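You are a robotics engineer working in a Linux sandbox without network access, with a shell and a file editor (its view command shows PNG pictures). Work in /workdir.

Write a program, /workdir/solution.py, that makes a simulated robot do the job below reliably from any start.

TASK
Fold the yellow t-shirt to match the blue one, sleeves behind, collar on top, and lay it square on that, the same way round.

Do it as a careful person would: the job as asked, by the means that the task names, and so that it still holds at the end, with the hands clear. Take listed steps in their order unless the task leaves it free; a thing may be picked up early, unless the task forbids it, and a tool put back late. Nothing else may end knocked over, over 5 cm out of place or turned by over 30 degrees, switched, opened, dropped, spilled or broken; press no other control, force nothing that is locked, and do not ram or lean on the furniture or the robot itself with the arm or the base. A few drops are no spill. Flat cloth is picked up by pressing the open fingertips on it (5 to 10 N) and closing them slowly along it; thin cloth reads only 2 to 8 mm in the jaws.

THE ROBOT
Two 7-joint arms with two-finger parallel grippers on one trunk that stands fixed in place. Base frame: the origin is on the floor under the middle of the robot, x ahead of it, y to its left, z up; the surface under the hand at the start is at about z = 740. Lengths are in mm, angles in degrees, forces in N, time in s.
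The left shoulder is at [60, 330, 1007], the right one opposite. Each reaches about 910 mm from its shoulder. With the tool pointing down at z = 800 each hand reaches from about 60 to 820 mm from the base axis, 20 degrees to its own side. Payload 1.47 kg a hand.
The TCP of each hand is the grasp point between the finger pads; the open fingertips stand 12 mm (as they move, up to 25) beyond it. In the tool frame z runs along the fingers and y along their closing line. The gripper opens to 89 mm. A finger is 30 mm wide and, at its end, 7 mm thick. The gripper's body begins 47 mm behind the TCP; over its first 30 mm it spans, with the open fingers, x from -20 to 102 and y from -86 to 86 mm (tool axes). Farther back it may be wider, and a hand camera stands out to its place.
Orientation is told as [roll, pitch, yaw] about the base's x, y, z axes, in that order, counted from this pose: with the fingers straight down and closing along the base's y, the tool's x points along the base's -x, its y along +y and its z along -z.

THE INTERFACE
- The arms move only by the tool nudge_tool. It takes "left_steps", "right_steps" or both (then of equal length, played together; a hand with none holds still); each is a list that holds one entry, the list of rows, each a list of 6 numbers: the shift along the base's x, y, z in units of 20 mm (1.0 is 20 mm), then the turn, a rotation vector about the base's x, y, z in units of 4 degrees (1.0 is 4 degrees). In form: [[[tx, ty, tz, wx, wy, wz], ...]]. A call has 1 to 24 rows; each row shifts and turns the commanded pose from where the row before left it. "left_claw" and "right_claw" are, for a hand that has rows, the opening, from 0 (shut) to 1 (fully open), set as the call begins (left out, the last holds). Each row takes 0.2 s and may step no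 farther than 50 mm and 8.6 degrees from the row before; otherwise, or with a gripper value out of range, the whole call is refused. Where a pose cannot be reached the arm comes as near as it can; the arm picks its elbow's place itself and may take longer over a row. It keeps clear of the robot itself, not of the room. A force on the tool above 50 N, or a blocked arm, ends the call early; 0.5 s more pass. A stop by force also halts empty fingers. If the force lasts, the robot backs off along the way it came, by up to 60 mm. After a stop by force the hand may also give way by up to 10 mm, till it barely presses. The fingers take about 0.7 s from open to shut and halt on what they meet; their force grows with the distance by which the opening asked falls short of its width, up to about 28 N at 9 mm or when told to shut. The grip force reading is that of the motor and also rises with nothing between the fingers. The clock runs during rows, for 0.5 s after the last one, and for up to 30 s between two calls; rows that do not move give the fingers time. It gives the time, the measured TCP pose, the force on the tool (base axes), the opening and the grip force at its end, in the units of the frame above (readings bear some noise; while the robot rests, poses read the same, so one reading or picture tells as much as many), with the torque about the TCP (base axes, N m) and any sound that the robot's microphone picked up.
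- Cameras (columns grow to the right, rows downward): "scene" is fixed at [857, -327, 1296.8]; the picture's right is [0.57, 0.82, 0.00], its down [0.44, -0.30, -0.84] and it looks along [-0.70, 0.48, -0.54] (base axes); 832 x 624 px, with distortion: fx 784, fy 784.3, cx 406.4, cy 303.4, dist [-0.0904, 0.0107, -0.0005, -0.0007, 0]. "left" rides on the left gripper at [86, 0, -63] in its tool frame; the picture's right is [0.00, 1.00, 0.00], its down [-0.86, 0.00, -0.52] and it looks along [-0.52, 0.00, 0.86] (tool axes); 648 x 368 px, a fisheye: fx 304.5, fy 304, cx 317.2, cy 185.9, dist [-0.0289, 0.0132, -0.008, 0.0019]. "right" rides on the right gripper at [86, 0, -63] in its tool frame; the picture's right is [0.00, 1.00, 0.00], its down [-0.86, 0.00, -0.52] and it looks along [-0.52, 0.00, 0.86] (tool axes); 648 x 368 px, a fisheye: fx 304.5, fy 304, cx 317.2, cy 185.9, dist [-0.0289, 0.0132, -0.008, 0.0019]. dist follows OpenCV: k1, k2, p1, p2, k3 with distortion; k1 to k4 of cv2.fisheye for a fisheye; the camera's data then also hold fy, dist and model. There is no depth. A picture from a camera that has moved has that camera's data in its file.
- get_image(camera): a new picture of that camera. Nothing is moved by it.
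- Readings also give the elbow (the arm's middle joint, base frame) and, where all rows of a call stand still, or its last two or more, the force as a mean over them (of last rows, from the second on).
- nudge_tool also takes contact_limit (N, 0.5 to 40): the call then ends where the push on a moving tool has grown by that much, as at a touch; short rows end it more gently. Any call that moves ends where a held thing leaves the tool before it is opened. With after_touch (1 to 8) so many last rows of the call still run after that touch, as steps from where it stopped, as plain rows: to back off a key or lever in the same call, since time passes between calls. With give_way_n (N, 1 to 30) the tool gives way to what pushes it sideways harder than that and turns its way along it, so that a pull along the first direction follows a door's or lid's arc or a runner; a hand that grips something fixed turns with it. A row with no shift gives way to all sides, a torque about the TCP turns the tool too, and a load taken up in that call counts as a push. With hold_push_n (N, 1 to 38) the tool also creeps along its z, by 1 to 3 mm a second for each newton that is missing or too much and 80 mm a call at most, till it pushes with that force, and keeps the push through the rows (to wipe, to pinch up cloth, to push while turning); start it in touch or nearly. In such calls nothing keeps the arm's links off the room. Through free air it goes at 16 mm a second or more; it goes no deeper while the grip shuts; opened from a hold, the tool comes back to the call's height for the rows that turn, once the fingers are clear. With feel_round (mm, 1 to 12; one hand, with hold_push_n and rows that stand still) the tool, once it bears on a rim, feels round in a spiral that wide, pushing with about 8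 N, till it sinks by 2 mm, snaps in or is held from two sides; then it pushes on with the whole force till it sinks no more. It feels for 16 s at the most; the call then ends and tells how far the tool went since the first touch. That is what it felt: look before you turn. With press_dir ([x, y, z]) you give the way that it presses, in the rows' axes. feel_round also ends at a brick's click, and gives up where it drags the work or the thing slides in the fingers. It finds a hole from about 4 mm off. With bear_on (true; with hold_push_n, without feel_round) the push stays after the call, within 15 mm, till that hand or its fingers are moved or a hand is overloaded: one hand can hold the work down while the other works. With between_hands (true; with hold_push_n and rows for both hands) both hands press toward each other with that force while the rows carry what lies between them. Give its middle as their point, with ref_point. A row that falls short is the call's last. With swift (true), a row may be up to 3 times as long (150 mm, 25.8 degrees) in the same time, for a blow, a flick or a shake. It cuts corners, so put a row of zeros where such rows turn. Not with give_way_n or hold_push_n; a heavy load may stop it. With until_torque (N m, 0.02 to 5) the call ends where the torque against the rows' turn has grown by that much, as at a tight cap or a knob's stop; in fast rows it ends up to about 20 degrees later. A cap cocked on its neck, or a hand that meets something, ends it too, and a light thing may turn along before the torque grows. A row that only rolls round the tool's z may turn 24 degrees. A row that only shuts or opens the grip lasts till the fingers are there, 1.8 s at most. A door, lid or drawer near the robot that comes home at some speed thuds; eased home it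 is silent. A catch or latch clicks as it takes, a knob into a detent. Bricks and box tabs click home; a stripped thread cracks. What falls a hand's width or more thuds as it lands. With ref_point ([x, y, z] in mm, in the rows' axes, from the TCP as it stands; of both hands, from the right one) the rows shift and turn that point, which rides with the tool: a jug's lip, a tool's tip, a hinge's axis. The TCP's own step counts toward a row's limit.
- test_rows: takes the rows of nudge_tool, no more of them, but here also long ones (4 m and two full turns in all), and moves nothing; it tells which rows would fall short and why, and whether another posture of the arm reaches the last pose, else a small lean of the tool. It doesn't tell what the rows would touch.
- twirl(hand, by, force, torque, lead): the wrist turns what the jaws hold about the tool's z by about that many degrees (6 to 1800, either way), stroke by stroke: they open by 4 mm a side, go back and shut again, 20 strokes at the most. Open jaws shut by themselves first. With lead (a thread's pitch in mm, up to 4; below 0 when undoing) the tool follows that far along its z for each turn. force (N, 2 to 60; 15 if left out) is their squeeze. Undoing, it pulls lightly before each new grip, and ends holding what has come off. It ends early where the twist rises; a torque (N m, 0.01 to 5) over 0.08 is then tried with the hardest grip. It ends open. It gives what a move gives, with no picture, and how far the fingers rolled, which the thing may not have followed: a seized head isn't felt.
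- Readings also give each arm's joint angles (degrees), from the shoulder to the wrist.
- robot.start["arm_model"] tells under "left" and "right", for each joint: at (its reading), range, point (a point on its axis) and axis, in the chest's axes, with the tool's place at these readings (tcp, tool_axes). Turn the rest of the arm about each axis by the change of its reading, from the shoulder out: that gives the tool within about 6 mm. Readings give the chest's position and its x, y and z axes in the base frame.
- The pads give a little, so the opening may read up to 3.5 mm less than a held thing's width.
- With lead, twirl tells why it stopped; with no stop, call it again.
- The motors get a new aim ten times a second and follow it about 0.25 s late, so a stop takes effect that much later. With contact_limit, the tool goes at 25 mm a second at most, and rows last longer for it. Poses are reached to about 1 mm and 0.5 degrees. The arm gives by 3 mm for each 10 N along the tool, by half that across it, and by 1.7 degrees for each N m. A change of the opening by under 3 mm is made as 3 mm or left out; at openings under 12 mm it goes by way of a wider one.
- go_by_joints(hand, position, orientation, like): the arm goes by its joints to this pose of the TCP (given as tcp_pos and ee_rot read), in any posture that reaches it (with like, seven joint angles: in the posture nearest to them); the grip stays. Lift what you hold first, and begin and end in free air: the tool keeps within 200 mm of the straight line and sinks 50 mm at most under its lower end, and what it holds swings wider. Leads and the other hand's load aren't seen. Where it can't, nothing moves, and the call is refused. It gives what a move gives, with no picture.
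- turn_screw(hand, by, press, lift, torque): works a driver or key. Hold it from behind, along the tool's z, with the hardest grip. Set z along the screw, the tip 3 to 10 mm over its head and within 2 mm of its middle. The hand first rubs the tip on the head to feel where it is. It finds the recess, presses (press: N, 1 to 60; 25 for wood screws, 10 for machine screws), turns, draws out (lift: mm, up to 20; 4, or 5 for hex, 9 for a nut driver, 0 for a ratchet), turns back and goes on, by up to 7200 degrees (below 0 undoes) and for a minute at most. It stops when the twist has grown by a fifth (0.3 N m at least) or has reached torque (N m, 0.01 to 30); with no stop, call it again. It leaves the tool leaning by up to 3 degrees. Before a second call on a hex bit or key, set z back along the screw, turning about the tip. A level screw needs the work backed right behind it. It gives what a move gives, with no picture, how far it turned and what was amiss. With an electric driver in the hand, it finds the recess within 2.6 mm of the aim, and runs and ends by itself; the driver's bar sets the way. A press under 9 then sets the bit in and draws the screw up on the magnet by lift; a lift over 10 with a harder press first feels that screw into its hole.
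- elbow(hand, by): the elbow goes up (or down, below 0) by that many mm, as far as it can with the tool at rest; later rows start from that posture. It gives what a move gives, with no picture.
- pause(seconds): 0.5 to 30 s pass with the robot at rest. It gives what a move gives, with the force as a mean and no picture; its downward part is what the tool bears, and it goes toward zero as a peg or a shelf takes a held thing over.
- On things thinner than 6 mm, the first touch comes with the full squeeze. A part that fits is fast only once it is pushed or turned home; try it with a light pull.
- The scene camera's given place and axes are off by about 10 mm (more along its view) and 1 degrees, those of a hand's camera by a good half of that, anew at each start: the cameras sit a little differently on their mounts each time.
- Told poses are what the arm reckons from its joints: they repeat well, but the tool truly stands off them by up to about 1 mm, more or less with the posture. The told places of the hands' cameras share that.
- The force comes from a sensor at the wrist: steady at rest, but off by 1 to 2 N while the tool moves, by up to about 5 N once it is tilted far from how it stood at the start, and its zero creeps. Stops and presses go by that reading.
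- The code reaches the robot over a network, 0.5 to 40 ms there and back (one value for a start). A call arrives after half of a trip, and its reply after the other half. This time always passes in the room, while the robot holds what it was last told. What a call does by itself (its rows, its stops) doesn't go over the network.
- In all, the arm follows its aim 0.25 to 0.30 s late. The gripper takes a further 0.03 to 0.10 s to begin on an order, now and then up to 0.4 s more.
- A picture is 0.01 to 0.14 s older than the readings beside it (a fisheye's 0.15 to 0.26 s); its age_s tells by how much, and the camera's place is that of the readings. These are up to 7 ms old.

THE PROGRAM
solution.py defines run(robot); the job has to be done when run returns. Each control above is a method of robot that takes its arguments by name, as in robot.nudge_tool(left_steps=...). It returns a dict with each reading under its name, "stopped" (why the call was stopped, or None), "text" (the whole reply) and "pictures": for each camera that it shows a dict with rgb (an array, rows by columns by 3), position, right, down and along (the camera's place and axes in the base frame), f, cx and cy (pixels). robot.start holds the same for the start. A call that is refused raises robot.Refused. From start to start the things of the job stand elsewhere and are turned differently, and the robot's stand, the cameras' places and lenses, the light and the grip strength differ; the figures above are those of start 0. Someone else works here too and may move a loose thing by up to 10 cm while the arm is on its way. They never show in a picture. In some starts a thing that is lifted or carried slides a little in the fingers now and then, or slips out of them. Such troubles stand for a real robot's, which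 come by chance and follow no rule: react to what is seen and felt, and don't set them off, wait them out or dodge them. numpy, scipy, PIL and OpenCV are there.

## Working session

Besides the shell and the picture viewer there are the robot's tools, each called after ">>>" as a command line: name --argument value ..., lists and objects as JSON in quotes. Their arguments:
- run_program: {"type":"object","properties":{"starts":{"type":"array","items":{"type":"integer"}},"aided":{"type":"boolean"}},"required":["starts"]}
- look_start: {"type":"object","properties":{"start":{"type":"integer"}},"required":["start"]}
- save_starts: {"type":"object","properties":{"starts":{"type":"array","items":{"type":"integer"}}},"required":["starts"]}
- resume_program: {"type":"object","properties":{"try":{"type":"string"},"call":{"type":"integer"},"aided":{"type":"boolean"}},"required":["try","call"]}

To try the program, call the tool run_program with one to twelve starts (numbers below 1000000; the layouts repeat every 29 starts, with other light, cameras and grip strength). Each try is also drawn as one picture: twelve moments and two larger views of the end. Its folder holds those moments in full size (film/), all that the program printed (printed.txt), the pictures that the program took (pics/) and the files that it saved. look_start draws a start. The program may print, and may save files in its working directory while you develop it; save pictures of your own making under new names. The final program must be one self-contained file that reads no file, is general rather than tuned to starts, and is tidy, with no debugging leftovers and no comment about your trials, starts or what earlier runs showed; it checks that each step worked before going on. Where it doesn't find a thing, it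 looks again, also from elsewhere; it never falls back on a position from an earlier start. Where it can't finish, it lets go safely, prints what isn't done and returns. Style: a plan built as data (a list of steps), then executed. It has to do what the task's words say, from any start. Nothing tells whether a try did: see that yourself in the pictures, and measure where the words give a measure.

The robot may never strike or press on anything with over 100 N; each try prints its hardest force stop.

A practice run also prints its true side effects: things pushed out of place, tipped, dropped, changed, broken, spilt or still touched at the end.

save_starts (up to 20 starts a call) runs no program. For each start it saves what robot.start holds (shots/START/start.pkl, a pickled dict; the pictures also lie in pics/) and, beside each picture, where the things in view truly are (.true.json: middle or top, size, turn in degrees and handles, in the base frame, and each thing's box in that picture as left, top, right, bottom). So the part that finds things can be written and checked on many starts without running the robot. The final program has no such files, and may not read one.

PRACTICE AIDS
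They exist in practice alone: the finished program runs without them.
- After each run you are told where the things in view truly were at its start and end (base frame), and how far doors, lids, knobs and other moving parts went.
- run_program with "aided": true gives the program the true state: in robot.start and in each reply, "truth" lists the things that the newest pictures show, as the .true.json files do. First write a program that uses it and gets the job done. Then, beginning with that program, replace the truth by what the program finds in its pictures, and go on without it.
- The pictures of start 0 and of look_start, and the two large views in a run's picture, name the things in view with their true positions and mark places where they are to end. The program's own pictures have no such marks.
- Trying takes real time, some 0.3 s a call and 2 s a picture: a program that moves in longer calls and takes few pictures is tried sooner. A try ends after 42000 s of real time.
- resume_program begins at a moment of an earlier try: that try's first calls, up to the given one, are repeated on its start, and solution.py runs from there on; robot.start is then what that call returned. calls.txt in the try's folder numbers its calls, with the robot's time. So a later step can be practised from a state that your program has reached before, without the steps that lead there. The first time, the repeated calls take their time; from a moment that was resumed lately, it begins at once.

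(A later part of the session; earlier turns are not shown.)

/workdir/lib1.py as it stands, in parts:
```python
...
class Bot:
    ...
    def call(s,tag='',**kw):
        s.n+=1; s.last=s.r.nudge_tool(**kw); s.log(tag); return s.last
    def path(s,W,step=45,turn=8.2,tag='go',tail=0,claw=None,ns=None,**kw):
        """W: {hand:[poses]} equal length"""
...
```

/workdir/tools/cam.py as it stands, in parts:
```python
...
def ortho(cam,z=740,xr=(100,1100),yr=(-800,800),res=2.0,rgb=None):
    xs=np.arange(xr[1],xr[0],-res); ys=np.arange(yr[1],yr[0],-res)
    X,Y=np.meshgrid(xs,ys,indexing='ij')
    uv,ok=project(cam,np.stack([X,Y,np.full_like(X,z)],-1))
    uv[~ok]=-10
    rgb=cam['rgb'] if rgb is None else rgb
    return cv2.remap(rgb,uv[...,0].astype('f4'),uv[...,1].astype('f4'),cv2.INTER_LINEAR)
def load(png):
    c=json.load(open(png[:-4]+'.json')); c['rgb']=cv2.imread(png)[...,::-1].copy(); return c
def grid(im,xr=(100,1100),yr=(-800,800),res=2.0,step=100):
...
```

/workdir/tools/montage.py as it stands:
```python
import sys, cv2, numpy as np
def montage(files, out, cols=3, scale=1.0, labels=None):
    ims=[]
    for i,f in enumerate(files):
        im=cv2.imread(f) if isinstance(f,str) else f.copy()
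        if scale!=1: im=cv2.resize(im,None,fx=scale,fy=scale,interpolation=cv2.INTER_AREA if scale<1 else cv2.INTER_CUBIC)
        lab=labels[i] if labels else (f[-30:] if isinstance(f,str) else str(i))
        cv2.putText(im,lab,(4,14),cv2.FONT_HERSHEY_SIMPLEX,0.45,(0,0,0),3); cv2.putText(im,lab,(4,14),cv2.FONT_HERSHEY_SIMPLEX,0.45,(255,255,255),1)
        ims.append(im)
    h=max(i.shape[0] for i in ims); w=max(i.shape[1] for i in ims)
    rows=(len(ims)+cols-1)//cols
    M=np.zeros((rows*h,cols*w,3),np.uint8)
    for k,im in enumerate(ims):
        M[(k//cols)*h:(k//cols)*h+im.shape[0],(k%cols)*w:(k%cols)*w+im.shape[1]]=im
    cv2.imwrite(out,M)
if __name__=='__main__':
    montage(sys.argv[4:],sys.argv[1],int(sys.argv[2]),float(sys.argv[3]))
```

```bash
cd /workdir; cat > tools/sheet.py <<'E'
import sys,glob; sys.path.insert(0,'/workdir/tools')
from montage import montage; from cam import *
import os
def sheet(d,out,cols=4,scale=0.7,skip0=True,only=None):
    ims=[];L=[]
    for f in sorted(glob.glob(d+'/pics/*.png')):
        b=os.path.basename(f)
        if skip0 and b.startswith('000'): continue
        if only and not any(o in b for o in only): continue
        im=cv2.imread(f)
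        if 'scene' in b: im=cv2.resize(im,(490,368),interpolation=cv2.INTER_AREA)
        else: im=im[::-1,::-1] if False else im
        ims.append(im); L.append(b)
    montage(ims,out,cols,scale,L)
if __name__=='__main__': sheet(sys.argv[1],sys.argv[2],*( [int(sys.argv[3]),float(sys.argv[4])] if len(sys.argv)>3 else []))
E
for i in 0 1 9 11 22 26; do python3 tools/sheet.py runs/006_start$i view/s$i.jpg; done; sed 's/F\[[^]]*,//g' runs/006_start9/log.txt | cut -c1-210
```

```text
      T {'own_corners': [[517.0, 75.0, 741.0], [472.0, 124.0, 741.0], [443.0, 155.0, 745.0], [578.0, 20.0, 741.0]], 'neck': [474.0, 190.0, 741.0], 'lies_open': 0.24, 'top_z': 813.0}
#1 [    3 sim   3.4] survey | l [560, 400, 1169, -90, 0, -55]  -0.1] w88.7 | r [560, -61, 1170, 90, 0, 55]  0.6] w88.7 
#2 pic left 002_left.png
      T {'own_corners': [[517.0, 75.0, 741.0], [472.0, 124.0, 741.0], [443.0, 155.0, 745.0], [578.0, 20.0, 741.0]], 'neck': [474.0, 190.0, 741.0], 'lies_open': 0.24, 'top_z': 813.0}
#3 pic right 003_right.png
      T {'own_corners': [[517.0, 75.0, 741.0], [472.0, 124.0, 741.0], [443.0, 155.0, 745.0], [578.0, 20.0, 741.0]], 'neck': [474.0, 190.0, 741.0], 'lies_open': 0.24, 'top_z': 813.0}
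#4 [   10 sim   7.1] over | l [477, 173, 809, -59, 18, -30]  0.1] w40.5 | r [564, 31, 810, 121, -18, 30]  0.3] w40.5 
#5 [   80 sim  10.8] touch | l [478, 172, 753, -59, 18, -30]  1.2] w40.5 | r [564, 30, 752, 121, -18, 30]  1.5] w40.5 
#6 [  107 sim  11.6] press | l [478, 172, 752, -59, 18, -30]  3.4] w40.5 | r [564, 31, 751, 121, -18, 30]  3.6] w40.5 
#7 [  204 sim  14.2] shut | l [478, 172, 752, -59, 18, -30]  7.2] w3.6 | r [565, 31, 751, 121, -18, 30]  6.2] w6.5 
#8 [  316 sim  17.4] lift | l [560, 233, 1248, -90, 0, -54]  -0.2] w3.2 | r [558, 66, 1245, 90, 0, 55]  0.1] w6.1 
#9 pic scene 011_scene.png
      T {'own_corners': [[559.0, 20.0, 992.0], [561.0, 200.0, 915.0], [582.0, 234.0, 1055.0], [558.0, 50.0, 1229.0]], 'neck': [562.0, 244.0, 1230.0], 'lies_open': 0.13, 'top_z': 1276.0}
#10 [  382 sim  19.5] stretch | l [560, 259, 1248, -90, 2, -53]  -0.5] w3.2 | r [558, 41, 1246, 90, -1, 55]  0.3] w6.1 stopped in row 4 (right hand): the force on the tool changed by as much as was asked; the c
span 212.08996921277836
#11 pic scene 013_scene.png
      T {'own_corners': [[535.0, 18.0, 990.0], [556.0, 227.0, 916.0], [574.0, 250.0, 1053.0], [557.0, 26.0, 1229.0]], 'neck': [562.0, 268.0, 1229.0], 'lies_open': 0.12, 'top_z': 1273.0}
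#12 pic left 014_left.png
      T {'own_corners': [[535.0, 18.0, 990.0], [556.0, 228.0, 916.0], [572.0, 249.0, 1053.0], [557.0, 26.0, 1229.0]], 'neck': [562.0, 268.0, 1229.0], 'lies_open': 0.12, 'top_z': 1273.0}
#13 [  523 sim  23.6] lay | l [330, 256, 764, -90, 1, -20]  0.3] w3.2 | r [331, 44, 766, 90, 0, 20]  0.3] w6.1 
#14 [  562 sim  25.0] open | l [331, 257, 764, -90, 1, -20]  0.0] w44.5 | r [331, 43, 766, 90, 0, 20]  0.3] w44.8 
#15 [  582 sim  26.0] clear | l [331, 257, 854, -90, 1, -20]  0.0] w44.5 | r [331, 43, 855, 90, 0, 20]  0.4] w44.8 
#16 [  585 sim  28.9] survey | l [560, 400, 1170, -90, 0, -55]  -0.1] w88.7 | r [561, -59, 1170, 90, 0, 55]  0.6] w88.7 
#17 pic left 020_left.png
      T {'own_corners': [[544.0, -8.0, 742.0], [580.0, 231.0, 744.0], [481.0, 262.0, 751.0], [329.0, 12.0, 741.0]], 'neck': [348.0, 255.0, 754.0], 'lies_open': 0.47, 'top_z': 791.0}
#18 pic right 021_right.png
      T {'own_corners': [[544.0, -8.0, 742.0], [580.0, 231.0, 744.0], [481.0, 262.0, 751.0], [329.0, 12.0, 741.0]], 'neck': [348.0, 255.0, 754.0], 'lies_open': 0.47, 'top_z': 791.0}
#19 [  593 sim  34.5] over | l [471, 247, 809, 59, 18, 30]  0.0] w40.5 | r [338, 28, 808, 59, 18, 30]  0.5] w40.1 
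#20 [  636 sim  37.4] touch | l [472, 246, 753, 59, 18, 30]  2.1] w40.5 | r [337, 28, 752, 59, 18, 30]  1.0] w40.1 
#21 [  668 sim  38.1] press | l [472, 246, 753, 59, 18, 30]  4.0] w40.5 | r [337, 28, 750, 59, 18, 30]  2.4] w40.1 
#22 [  765 sim  40.3] shut | l [472, 247, 752, 59, 18, 30]  7.9] w4.4 | r [338, 29, 751, 59, 18, 30]  7.4] w7.2 
#23 [ 1043 sim  46.8] lift | l [556, 276, 1232, -83, 1, -51]  -0.4] w3.6 | r [549, 22, 1230, 89, 1, 54]  0.6] w6.8 
#24 [ 1078 sim  47.5] lift | l [561, 277, 1247, -90, 0, -55]  -0.3] w3.6 | r [559, 20, 1247, 90, 0, 55]  0.3] w6.8 
#25 pic scene 031_scene.png
      T {'own_corners': [[580.0, 156.0, 1018.0], [639.0, 279.0, 1151.0], [563.0, 252.0, 1254.0], [560.0, 4.0, 1231.0]], 'neck': [519.0, 224.0, 1167.0], 'lies_open': 0.16, 'top_z': 1272.0}
#26 [ 1219 sim  51.8] stretch | l [560, 357, 1249, -90, 8, -48]  -0.3] w3.2 | r [559, -58, 1248, 90, 0, 55]  0.6] w6.8 stopped in row 9 (left hand): the force on the tool changed by as much as was asked; the co
span 409.67194191395043
#27 pic scene 033_scene.png
      T {'own_corners': [[570.0, -19.0, 980.0], [576.0, 269.0, 978.0], [561.0, 327.0, 1259.0], [560.0, -74.0, 1232.0]], 'neck': [548.0, 177.0, 1255.0], 'lies_open': 0.16, 'top_z': 1273.0}
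#28 pic left 034_left.png
      T {'own_corners': [[570.0, -19.0, 980.0], [576.0, 272.0, 980.0], [561.0, 327.0, 1259.0], [560.0, -74.0, 1232.0]], 'neck': [548.0, 177.0, 1255.0], 'lies_open': 0.16, 'top_z': 1273.0}
#29 [ 1329 sim  55.9] lay | l [329, 355, 764, -90, 0, -20]  -0.1] w3.2 | r [330, -55, 765, 90, 0, 20]  0.3] w6.8 
#30 [ 1348 sim  57.1] open | l [330, 356, 765, -90, 0, -20]  -0.1] w44.5 | r [331, -56, 765, 90, 0, 20]  0.4] w44.8 
#31 [ 1357 sim  58.1] clear | l [330, 356, 855, -90, 0, -20]  -0.1] w44.5 | r [331, -55, 856, 90, 0, 20]  0.1] w44.8 
#32 [ 1359 sim  60.5] survey | l [560, 400, 1171, -90, -1, -55]  0.0] w88.3 | r [559, -60, 1171, 90, 0, 55]  0.8] w88.7 
#33 pic left 040_left.png
      T {'own_corners': [[582.0, -50.0, 745.0], [569.0, 256.0, 742.0], [325.0, 300.0, 763.0], [348.0, -81.0, 741.0]], 'neck': [305.0, 155.0, 765.0], 'lies_open': 0.65, 'top_z': 782.0}
#34 pic right 041_right.png
      T {'own_corners': [[582.0, -50.0, 745.0], [569.0, 256.0, 742.0], [325.0, 300.0, 763.0], [348.0, -81.0, 741.0]], 'neck': [305.0, 155.0, 765.0], 'lies_open': 0.65, 'top_z': 782.0}
#35 [ 1364 sim  63.2] over | l [555, 245, 802, -87, 0, -10]  0.5] w40.1 | r [568, -39, 801, 93, -1, 10]  0.3] w40.5 
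#36 [ 1384 sim  66.0] touch | l [555, 245, 746, -87, 1, -10]  -0.2] w40.1 | r [568, -39, 746, 93, -1, 10]  0.1] w40.5 
#37 [ 1396 sim  66.8] press | l [556, 245, 744, -87, 1, -10]  2.3] w40.5 | r [568, -39, 744, 93, -1, 10]  0.4] w40.5 
#38 [ 1427 sim  68.4] shut | l [556, 245, 745, -87, 1, -10]  6.6] w3.6 | r [569, -39, 744, 92, -1, 10]  7.2] w4.0 
#39 [ 1481 sim  71.4] lift | l [559, 291, 1246, -90, 0, -55]  -0.6] w3.6 | r [559, 9, 1245, 90, 0, 55]  0.4] w4.0 
#40 pic scene 049_scene.png
      T {'own_corners': [[560.0, -5.0, 1242.0], [560.0, 298.0, 1243.0], [497.0, 345.0, 931.0], [572.0, -52.0, 947.0]], 'neck': [569.0, 159.0, 865.0], 'lies_open': 0.13, 'top_z': 1276.0}
#41 [ 1504 sim  72.9] stretch | l [560, 303, 1246, -90, 2, -54]  -0.4] w3.6 | r [558, -1, 1247, 90, 0, 55]  0.9] w4.0 stopped in row 3 (right hand): the force on the tool changed by as much as was asked; the co
span 298.7375293774588
#42 pic scene 051_scene.png
      T {'own_corners': [[559.0, -14.0, 1244.0], [560.0, 310.0, 1243.0], [537.0, 350.0, 926.0], [581.0, -31.0, 936.0]], 'neck': [585.0, 156.0, 864.0], 'lies_open': 0.12, 'top_z': 1271.0}
#43 pic left 052_left.png
      T {'own_corners': [[559.0, -14.0, 1244.0], [560.0, 310.0, 1243.0], [542.0, 349.0, 926.0], [581.0, -31.0, 936.0]], 'neck': [589.0, 155.0, 864.0], 'lies_open': 0.12, 'top_z': 1271.0}
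#44 [ 1575 sim  77.1] lay | l [329, 300, 766, -90, 0, -19]  -0.1] w3.6 | r [330, -1, 764, 90, 0, 20]  0.1] w4.0 
#45 [ 1589 sim  78.3] open | l [330, 300, 765, -90, 0, -19]  0.0] w44.5 | r [331, -1, 764, 90, 0, 20]  0.5] w44.1 
#46 [ 1595 sim  79.5] clear | l [330, 300, 856, -90, 0, -19]  0.0] w44.5 | r [331, -1, 854, 90, 0, 20]  0.6] w44.1 
#47 [ 1597 sim  82.0] survey | l [561, 401, 1170, -90, 0, -55]  -0.1] w88.7 | r [560, -60, 1170, 90, 0, 55]  0.8] w88.7 
#48 pic left 058_left.png
      T {'own_corners': [[327.0, 1.0, 755.0], [319.0, 307.0, 758.0], [549.0, 300.0, 741.0], [551.0, -2.0, 741.0]], 'neck': [706.0, 169.0, 742.0], 'lies_open': 0.81, 'top_z': 777.0}
#49 pic right 059_right.png
      T {'own_corners': [[327.0, 1.0, 755.0], [319.0, 307.0, 758.0], [549.0, 300.0, 741.0], [551.0, -2.0, 741.0]], 'neck': [706.0, 169.0, 742.0], 'lies_open': 0.81, 'top_z': 777.0}
```

View /workdir/view/s9.jpg

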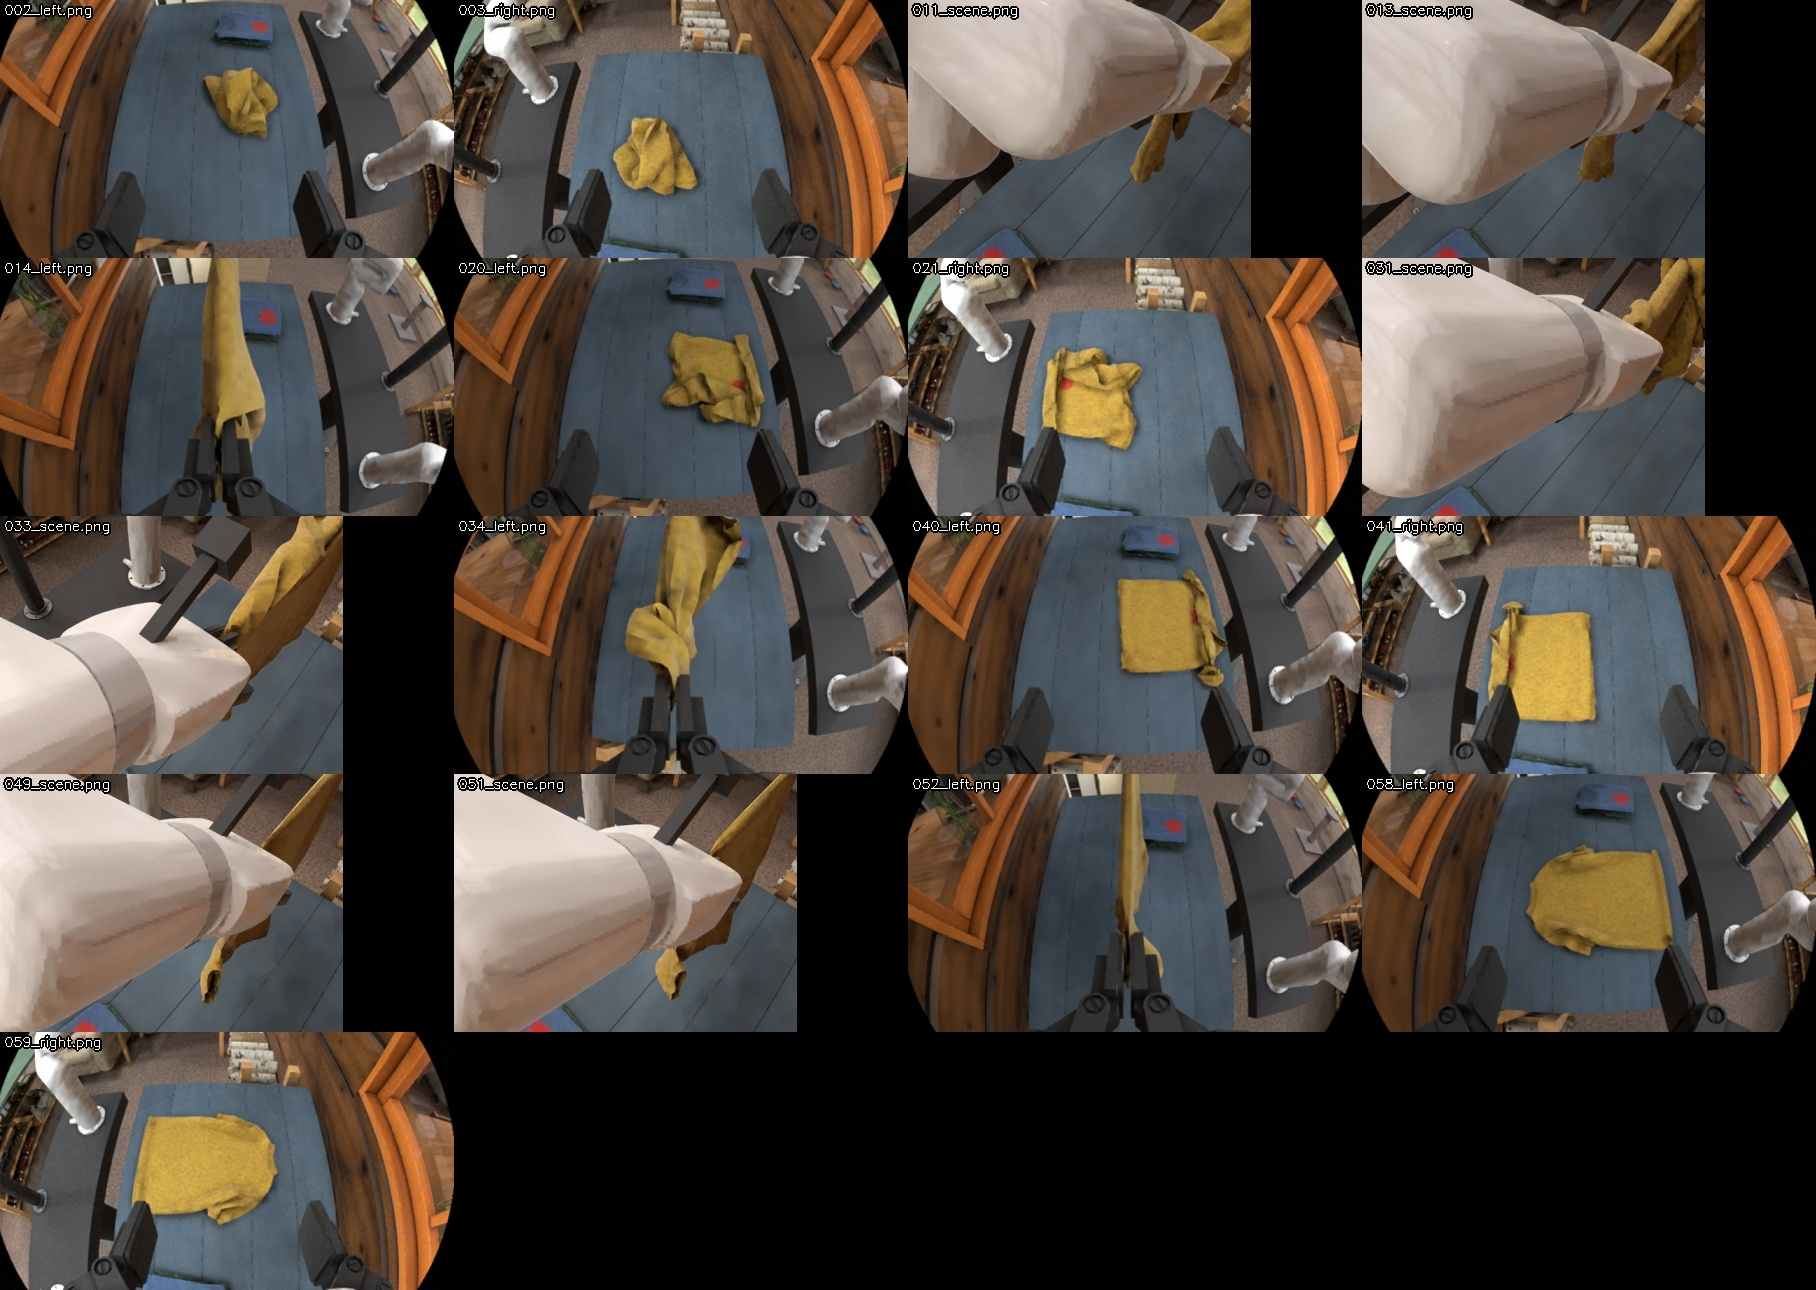

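```bash
cd /workdir; cat > tools/osheet.py <<'E'
import sys,glob,os,re; sys.path.insert(0,'/workdir/tools')
from montage import montage; from cam import *
def surveys(d):
    L=open(d+'/log.txt').read().split('\n'); out=[]
    for i,l in enumerate(L):
        if '] survey' in l:
            p=[x.split()[-1] for x in L[i+1:i+5] if ' pic ' in x]
            t=[eval(x.strip()[2:]) for x in L[i+1:i+5] if x.strip().startswith('T ')]
            out.append((p,t[0] if t else None))
    return out
if __name__=='__main__':
    ims=[];Ls=[]; xr=(220,860); yr=(-180,500); res=1.6
    for d in sys.argv[2:]:
        for p,t in surveys(d)[1:]:
            im=ortho(load(d+'/pics/'+p[1]),745,xr,yr,res)[...,::-1].copy()
            if t:
                for k,c in zip('HHSSN',t['own_corners']+[t['neck']]):
                    q=(int((yr[1]-c[1])/res),int((xr[1]-c[0])/res)); cv2.circle(im,q,3,(0,0,255),-1); cv2.putText(im,k,(q[0]+3,q[1]),0,0.5,(255,255,255),1)
            ims.append(im); Ls.append(d.split('/')[-1]+' '+p[1])
    montage(ims,sys.argv[1],3 if len(ims)<=9 else 4,1,Ls)
E
python3 tools/osheet.py view/o1.jpg runs/006_start{0,1,22};python3 tools/osheet.py view/o2.jpg runs/006_start{9,11,26}; for i in 0 1 11 22 26; do echo == $i; grep -E "shut|hang|span|stretch|reach|lift" runs/006_start$i/log.txt | sed 's/F\[[^]]*,//g; s/stopped in row//; s/the force on.*//' | cut -c1-190; done
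```

```text
== 0
#6 [   99 sim  12.2] touch | l [421, 480, 1050, -40, 15, -13]  0.2] w88.8 | r [568, 21, 750, 32, 0, 0]  2.6] w40.4  4 (right hand): 
#8 [  187 sim  14.9] shut | l [421, 480, 1050, -40, 15, -13]  -0.1] w88.8 | r [568, 21, 745, 31, 0, 0]  6.5] w3.2 
#9 [  306 sim  19.5] hang | l [480, 559, 1130, -80, 17, -99]  0.0] w88.8 | r [600, 128, 1369, 40, 45, 38]  -0.8] w3.2  right hand out of reach, approached as far as the arm can: row 16 (row 
hang length 384.0
#12 [  353 sim  21.2] lay | l [469, 547, 1116, -74, 17, -84]  0.3] w88.8 | r [600, 146, 1341, 41, 44, 38]  -0.7] w3.2  right hand out of reach, approached as far as the arm can: row 2 (row 2
#14 [  398 sim  23.1] clear | l [469, 547, 1116, -74, 17, -84]  0.2] w88.8 | r [600, 146, 1342, 41, 44, 38]  -0.1] w44.4  right hand out of reach, approached as far as the arm can: row 1 (ro
#20 [  508 sim  33.8] touch | l [606, 125, 758, -2, 0, 0]  2.6] w40.4 | r [420, -328, 1050, 40, 15, 13]  0.0] w88.8  4 (left hand): 
#22 [  638 sim  36.9] shut | l [606, 126, 755, -2, 0, 0]  6.9] w4.8 | r [420, -328, 1050, 40, 15, 13]  0.0] w88.8 
#23 [  809 sim  42.0] hang | l [599, 131, 1376, -20, 56, -20]  -0.8] w4.0 | r [480, -301, 1130, 80, 17, 99]  -0.2] w88.8 
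hang length 317.0
#32 [ 1001 sim  57.1] over | l [513, 124, 894, -44, 25, -25]  -1.6] w39.6 | r [605, 14, 900, -33, 24, -17]  1.9] w39.6  right hand out of reach, approached as far as the arm can: row 17 (row
#33 [ 1002 sim  58.7] touch | l [514, 120, 872, -44, 25, -25]  0.2] w39.6 | r [605, 13, 889, -34, 24, -18]  0.3] w39.6  right hand out of reach, approached as far as the arm can: row 2 (row 
#35 [ 1005 sim  60.8] shut | l [514, 120, 865, -44, 25, -25]  0.1] w0.0 | r [605, 12, 882, -34, 24, -18]  0.4] w0.0 
#36 [ 1006 sim  61.8] lift | l [512, 120, 899, -44, 24, -24]  -8.6] w0.0 | r [605, 14, 907, -34, 24, -16]  9.0] w0.0  right hand out of reach, approached as far as the arm can: row 1 (row 1:
#38 [ 1009 sim  62.9] stretch | l [515, 120, 903, -44, 25, -25]  0.1] w0.0 | r [605, 14, 909, -34, 23, -16]  0.3] w0.0  1 (left hand): 
span 134.19173911885338
== 1
#6 [   92 sim  11.9] touch | l [490, 69, 759, 0, 0, 0]  3.0] w40.1 | r [419, -329, 1050, 40, 15, 13]  -0.2] w88.8  7 (left hand): 
#8 [  209 sim  14.8] shut | l [491, 68, 757, 0, 0, 0]  6.8] w4.3 | r [419, -329, 1050, 40, 15, 13]  -0.1] w88.8 
#9 [  343 sim  19.2] hang | l [599, 132, 1376, -20, 56, -21]  -0.4] w4.3 | r [480, -300, 1129, 80, 17, 99]  0.7] w88.8 
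hang length 256.0
#22 [  631 sim  43.8] touch | l [654, -6, 747, 26, 0, 0]  1.8] w39.6 | r [421, -329, 1051, 40, 16, 13]  -0.3] w88.8  4 (left hand): 
#24 [  853 sim  50.3] shut | l [655, -6, 746, 26, 0, 0]  6.8] w3.6 | r [421, -329, 1051, 40, 16, 13]  -0.2] w88.8 
#25 [  987 sim  55.6] hang | l [598, 132, 1374, -20, 56, -21]  -0.3] w3.1 | r [480, -301, 1130, 80, 18, 98]  0.8] w88.8 
hang length 484.0
#36 [ 1274 sim  74.5] touch | l [390, 330, 756, -53, 21, -28]  0.5] w39.6 | r [532, 146, 760, 128, -21, 28]  2.7] w39.6  5 (right hand): 
#38 [ 1345 sim  77.0] shut | l [390, 331, 752, -53, 21, -28]  6.7] w2.9 | r [534, 146, 760, 127, -21, 28]  7.2] w7.7 
#39 [ 1388 sim  78.4] lift | l [389, 330, 899, -53, 21, -28]  0.0] w2.9 | r [533, 143, 894, 127, -21, 28]  -0.2] w7.2  right hand out of reach, approached as far as the arm can: row 4 (row 4
#41 [ 1450 sim  81.0] stretch | l [404, 340, 928, -56, 21, -29]  0.0] w2.9 | r [534, 119, 923, 124, -19, 30]  -0.3] w7.2  5 (right hand): 
span 251.6230670500895
== 11
#7 [  311 sim  15.5] shut | l [503, 106, 752, -81, 6, -34]  6.2] w4.3 | r [532, -57, 751, 99, -5, 34]  6.9] w6.3 
#8 [  420 sim  18.6] lift | l [559, 234, 1247, -90, 0, -54]  -0.4] w4.0 | r [558, 66, 1245, 91, -1, 55]  -0.5] w5.9 
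#10 [  493 sim  20.8] stretch | l [559, 263, 1247, -90, 2, -53]  -0.4] w4.0 | r [558, 37, 1247, 90, 0, 55]  -0.2] w5.9  4 (left hand): 
span 221.1886103590957
#24 [  866 sim  41.2] shut | l [499, 278, 744, 59, 5, 8]  7.1] w4.0 | r [342, 24, 746, 59, 5, 9]  7.9] w5.9 
#25 [ 1065 sim  46.5] lift | l [560, 300, 1247, -90, 0, -55]  -0.1] w3.6 | r [559, -2, 1247, 89, 0, 55]  -0.4] w5.6 
#27 [ 1133 sim  48.8] stretch | l [560, 333, 1248, -90, 4, -51]  -0.3] w3.6 | r [559, -34, 1247, 90, 0, 55]  -0.5] w5.6  5 (left hand): 
span 362.18653315844085
#41 [ 1437 sim  67.0] shut | l [558, 311, 744, -88, 0, -10]  6.8] w3.3 | r [569, 23, 744, 92, 0, 10]  7.8] w4.0 
#42 [ 1485 sim  69.9] lift | l [558, 293, 1246, -90, 0, -55]  -0.3] w3.3 | r [559, 5, 1246, 90, 0, 55]  0.0] w4.0 
#44 [ 1507 sim  71.5] stretch | l [559, 308, 1247, -90, 2, -53]  -0.3] w3.3 | r [558, -8, 1246, 90, 0, 55]  -0.5] w4.0  3 (right hand): 
span 311.81181764720355
== 22
#6 [   79 sim  11.2] touch | l [560, 105, 747, 3, 0, 0]  2.9] w40.0 | r [419, -330, 1050, 40, 15, 13]  -0.1] w88.8  4 (left hand): 
#8 [  170 sim  13.8] shut | l [561, 102, 745, 3, 1, 0]  6.9] w4.8 | r [419, -330, 1050, 40, 15, 13]  -0.1] w88.8 
#9 [  295 sim  18.2] hang | l [599, 132, 1376, -20, 56, -20]  -0.3] w4.5 | r [480, -300, 1130, 80, 17, 98]  -0.3] w88.8 
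hang length 352.0
#19 [  501 sim  35.4] over | l [691, 52, 886, 48, 0, -3]  -0.6] w40.3 | r [420, -331, 1049, 40, 15, 13]  0.1] w88.8  left hand out of reach, approached as far as the arm can: row 19 (row 19:
#20 [  505 sim  39.0] touch | l [694, 43, 815, 52, 0, -2]  0.1] w40.3 | r [420, -331, 1049, 40, 15, 13]  0.1] w88.8  left hand out of reach, approached as far as the arm can: row 7 (row 7: j
#22 [  507 sim  41.2] shut | l [694, 43, 808, 52, 0, -2]  0.2] w0.0 | r [420, -331, 1049, 40, 15, 13]  0.1] w88.8 
#23 [  512 sim  45.8] hang | l [600, 131, 1380, -20, 56, -21]  0.4] w0.0 | r [480, -300, 1130, 80, 18, 98]  -0.2] w88.8 
hang length 639.0
#34 [  536 sim  65.2] over | l [691, 51, 883, 49, 0, -3]  0.0] w39.7 | r [420, -331, 1050, 40, 15, 13]  -0.1] w88.8  left hand out of reach, approached as far as the arm can: row 20 (row 20:
#35 [  541 sim  68.8] touch | l [695, 43, 814, 53, 0, -1]  0.4] w39.7 | r [420, -331, 1050, 40, 15, 13]  -0.2] w88.8  left hand out of reach, approached as far as the arm can: row 7 (row 7: 
#37 [  542 sim  71.0] shut | l [695, 43, 806, 53, 0, -1]  0.3] w0.0 | r [420, -331, 1050, 40, 15, 13]  0.1] w88.8 
#38 [  548 sim  75.6] hang | l [600, 131, 1380, -20, 56, -21]  0.6] w0.0 | r [480, -300, 1130, 80, 17, 99]  -0.2] w88.8 
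hang length 639.0
== 26
#6 [   96 sim  10.6] touch | l [420, 480, 1049, -40, 15, -13]  -0.4] w88.7 | r [593, -50, 751, 55, 0, 0]  2.9] w40.3  4 (right hand): 
#8 [  313 sim  17.1] shut | l [420, 480, 1050, -40, 15, -13]  -0.5] w88.7 | r [593, -49, 745, 55, 0, 0]  6.8] w4.1 
#9 [  455 sim  22.5] hang | l [480, 560, 1130, -80, 18, -98]  -2.3] w88.7 | r [599, 128, 1376, 40, 46, 39]  -0.7] w3.5 
hang length 409.0
#21 [  799 sim  45.3] shut | l [578, 269, 747, 62, 5, 9]  6.5] w4.3 | r [409, -39, 746, 62, 5, 9]  7.1] w2.3 
#22 [  963 sim  50.7] lift | l [558, 327, 1245, -90, 0, -55]  -2.1] w4.1 | r [560, -27, 1247, 90, 0, 55]  -0.6] w2.3 
#24 [ 1045 sim  53.1] stretch | l [559, 360, 1246, -90, 5, -51]  -1.2] w4.1 | r [559, -60, 1248, 90, 0, 55]  -0.6] w2.3  5 (left hand): 
span 415.65439179377324
#37 [ 1388 sim  78.3] shut | l [552, 350, 751, 90, 0, 35]  7.1] w4.9 | r [554, 98, 751, 91, 0, 35]  7.7] w4.3 
#38 [ 1489 sim  83.8] lift | l [557, 291, 1178, -54, 0, -37]  -1.5] w4.3 | r [557, 37, 1176, 90, 0, 51]  -0.2] w4.1 
#39 [ 1515 sim  85.4] lift | l [558, 277, 1248, -90, 0, -55]  -1.7] w4.3 | r [557, 23, 1245, 90, 0, 55]  -0.5] w4.1 
#41 [ 1543 sim  86.8] stretch | l [558, 282, 1249, -91, 0, -54]  -2.1] w4.3 | r [556, 17, 1245, 90, -1, 55]  -0.2] w4.1  2 (right hand): 
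span 259.19338515934487
```

View /workdir/view/o1.jpg

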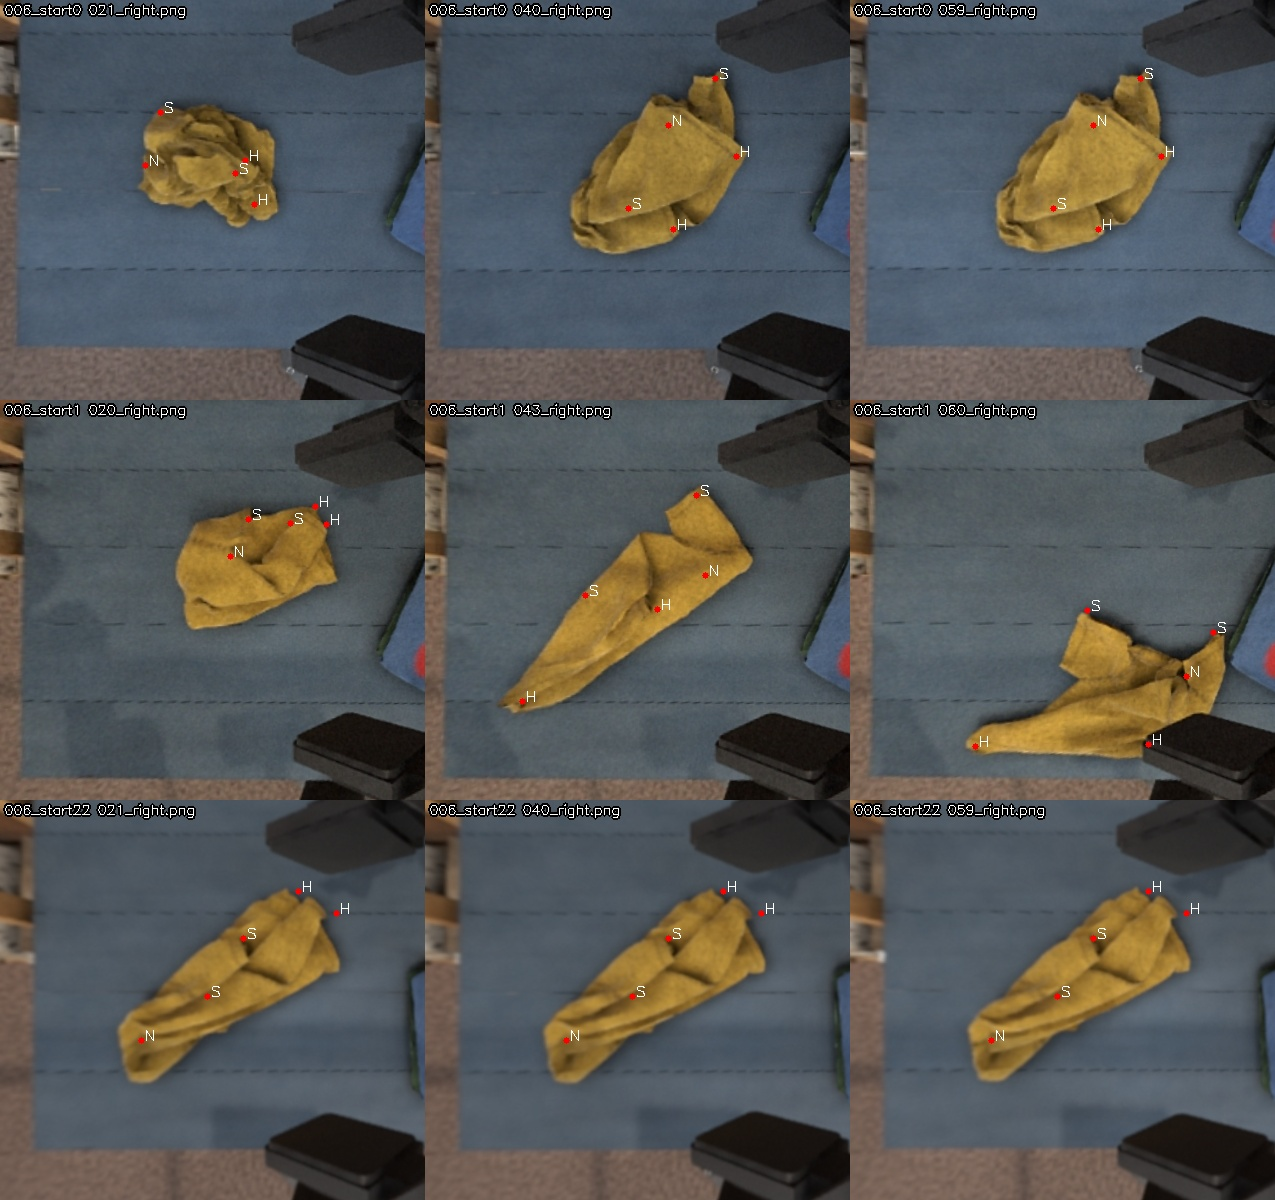

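View /workdir/view/o2.jpg

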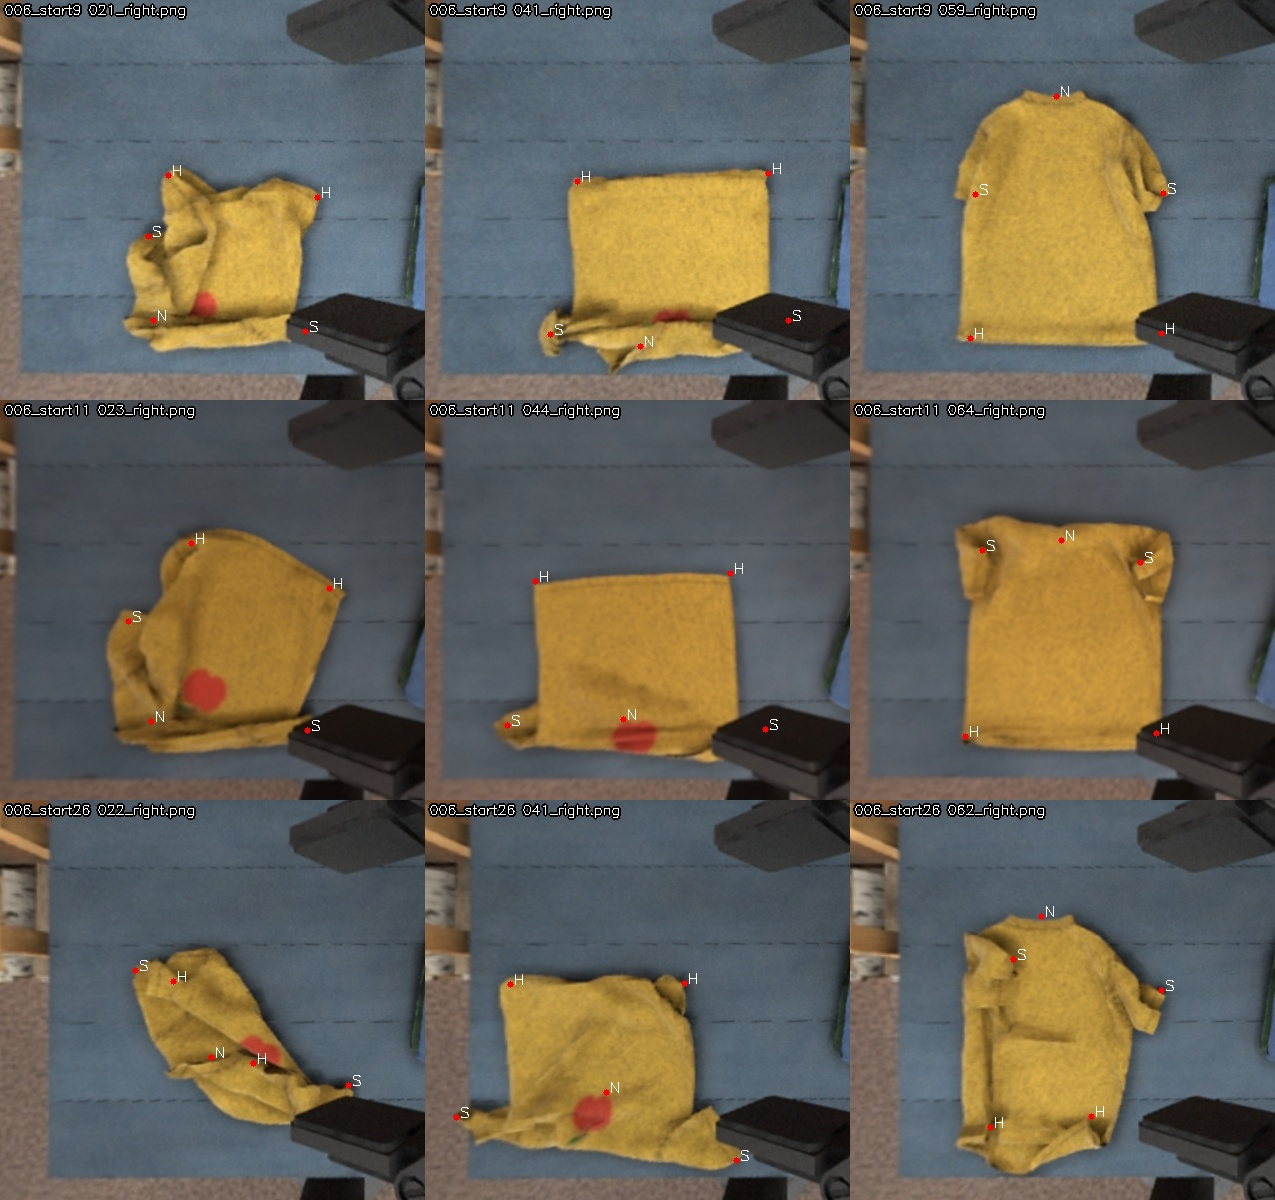

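```bash
cd /workdir; grep -h "out of reach" runs/006_*/log.txt | sed 's/F\[[^]]*\]//g; s/out of reach, approached as far as the arm can//; s/\[ *[0-9]* sim *[0-9.]*\]//' | cut -c1-330; python3 - <<'E'
import sys; sys.path.insert(0,'tools')
from montage import montage
import glob
montage(['runs/006_start0/pics/012_left.png','runs/006_start0/pics/031_right.png','runs/006_start26/pics/013_left.png','runs/006_start1/pics/012_right.png','runs/006_start1/pics/034_right.png','runs/006_start22/pics/012_right.png'] if 0 else [f for s in (0,1,22,26) for f in sorted(glob.glob(f'runs/006_start{s}/pics/*.png')) if any(('pic '+f.split('_')[-1][:-4]+' '+f.split('/')[-1]) in l and '] hang' in p for p,l in zip(open(f'runs/006_start{s}/log.txt').read().split('\n'),open(f'runs/006_start{s}/log.txt').read().split('\n')[1:]))][:6],'view/h.jpg',3,1)
E
```

```text
#9  hang | l [480, 559, 1130, -80, 17, -99]  w88.8 | r [600, 128, 1369, 40, 45, 38]  w3.2  right hand : row 16 (row 16: joint 1 at its end (1 is at the shoulder); short by 6.0 mm and 1.0 degrees)
#12  lay | l [469, 547, 1116, -74, 17, -84]  w88.8 | r [600, 146, 1341, 41, 44, 38]  w3.2  right hand : row 2 (row 2: joint 1 at its end (1 is at the shoulder); short by 16.0 mm and 1.0 degrees)
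#14  clear | l [469, 547, 1116, -74, 17, -84]  w88.8 | r [600, 146, 1342, 41, 44, 38]  w44.4  right hand : row 1 (row 1: joint 1 at its end (1 is at the shoulder); short by 45.0 mm and 0.0 degrees)
#32  over | l [513, 124, 894, -44, 25, -25]  w39.6 | r [605, 14, 900, -33, 24, -17]  w39.6  right hand : row 17 (row 17: joint 1 at its end (1 is at the shoulder); short by 5.0 mm and 2.0 degrees)
#33  touch | l [514, 120, 872, -44, 25, -25]  w39.6 | r [605, 13, 889, -34, 24, -18]  w39.6  right hand : row 2 (row 2: joint 1 at its end (1 is at the shoulder); short by 12.0 mm and 1.0 degrees)
#36  lift | l [512, 120, 899, -44, 24, -24]  w0.0 | r [605, 14, 907, -34, 24, -16]  w0.0  right hand : row 1 (row 1: joint 1 at its end (1 is at the shoulder); short by 19.0 mm and 0.0 degrees)
#39  lift | l [389, 330, 899, -53, 21, -28]  w2.9 | r [533, 143, 894, 127, -21, 28]  w7.2  right hand : row 4 (row 4: joint 1 at its end (1 is at the shoulder); short by 11.0 mm and 0.0 degrees)
#19  over | l [691, 52, 886, 48, 0, -3]  w40.3 | r [420, -331, 1049, 40, 15, 13]  w88.8  left hand : row 19 (row 19: joint 1 at its end (1 is at the shoulder); short by 27.0 mm and 8.0 degrees)
#20  touch | l [694, 43, 815, 52, 0, -2]  w40.3 | r [420, -331, 1049, 40, 15, 13]  w88.8  left hand : row 7 (row 7: joint 1 at its end (1 is at the shoulder); short by 12.0 mm and 1.0 degrees)
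#34  over | l [691, 51, 883, 49, 0, -3]  w39.7 | r [420, -331, 1050, 40, 15, 13]  w88.8  left hand : row 20 (row 20: joint 1 at its end (1 is at the shoulder); short by 24.0 mm and 7.0 degrees)
#35  touch | l [695, 43, 814, 53, 0, -1]  w39.7 | r [420, -331, 1050, 40, 15, 13]  w88.8  left hand : row 7 (row 7: joint 1 at its end (1 is at the shoulder); short by 12.0 mm and 0.0 degrees)
```

View /workdir/view/h.jpg

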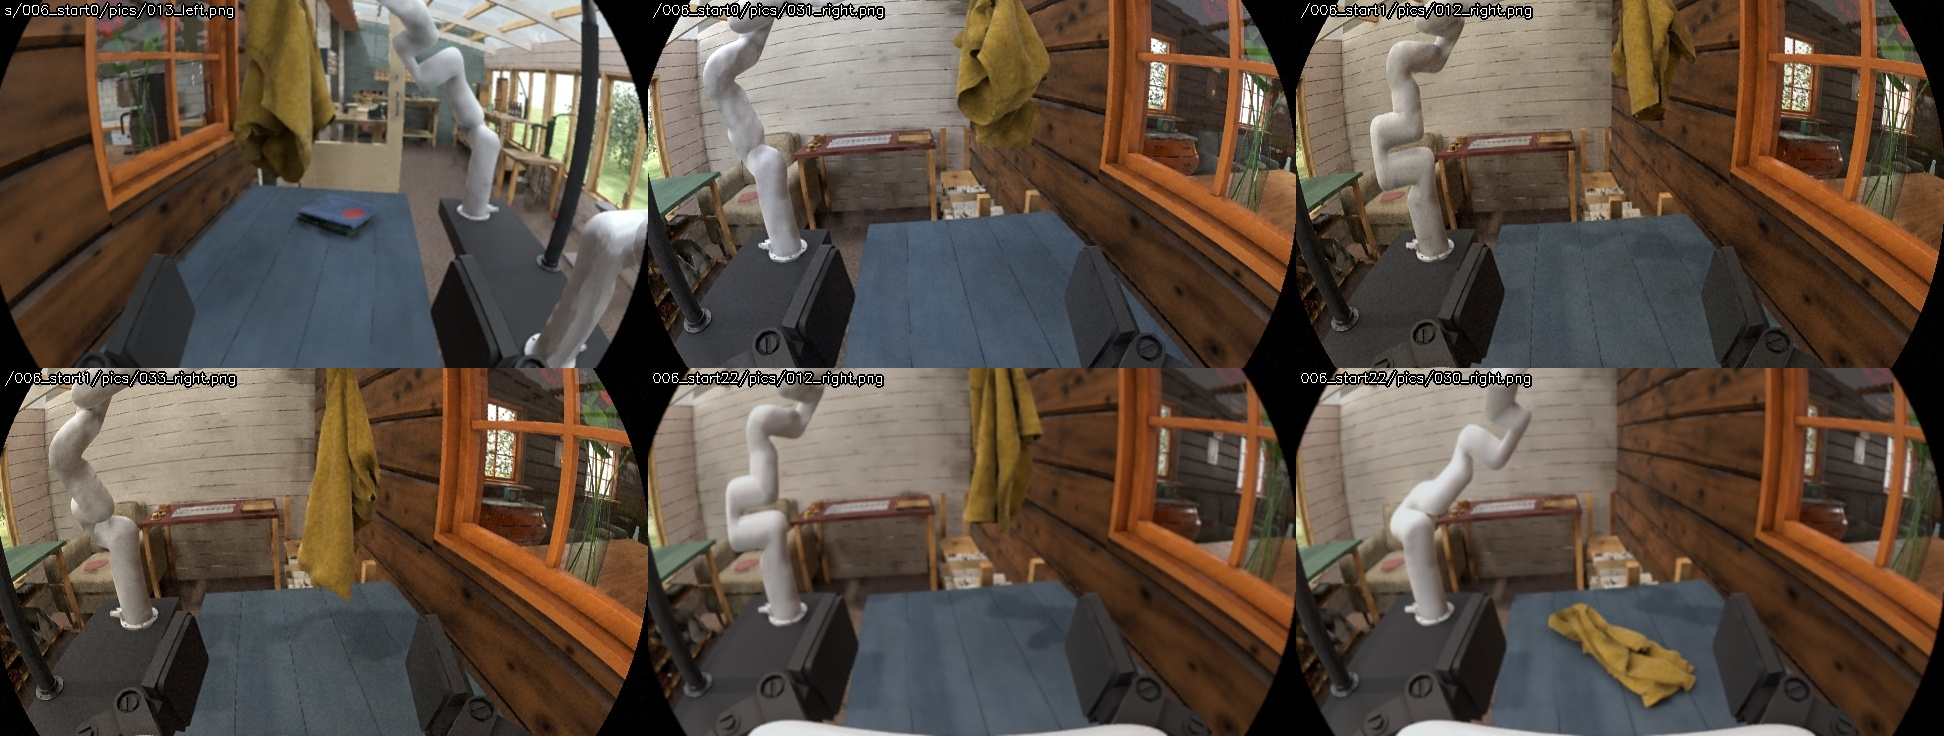

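```bash
cd /workdir
python3 - <<'E'
import sys; sys.path.insert(0,'tools')
from cam import *; from montage import montage
ims=[]
for d,f in (('9','058_left'),('9','059_right'),('11','063_left')):
    ims.append(grid(ortho(load(f'runs/006_start{d}/pics/{f}.png'),745,(270,760),(-80,400),0.8)[...,::-1].copy(),(270,760),(-80,400),0.8,50))
for s in (5,16,23):
    S=pickle.load(open(f'shots/{s}/start.pkl','rb')); t=[t for t in json.load(open(f'shots/{s}/pics/000_right.true.json'))['things'] if 'blue' in t['name']][0]
    c=t['centre']; xr=(c[0]-150,c[0]+150); yr=(c[1]-150,c[1]+150)
    im=ortho(S['pictures']['right'],782,xr,yr,0.5)[...,::-1].copy()
    a=np.radians(t['yaw']); ex=np.array([np.cos(a),np.sin(a)]); ey=np.array([-ex[1],ex[0]])
    P=[ex*i*94.5+ey*j*114.5 for i,j in((1,1),(1,-1),(-1,-1),(-1,1))]
    cv2.polylines(im,[np.array([[(150-p[1])/.5,(150-p[0])/.5] for p in P]).astype('i4')],True,(0,255,255),1)
    ims.append(im)
montage(ims,'view/z.jpg',3,1)
E
```

```text
(no output)
```

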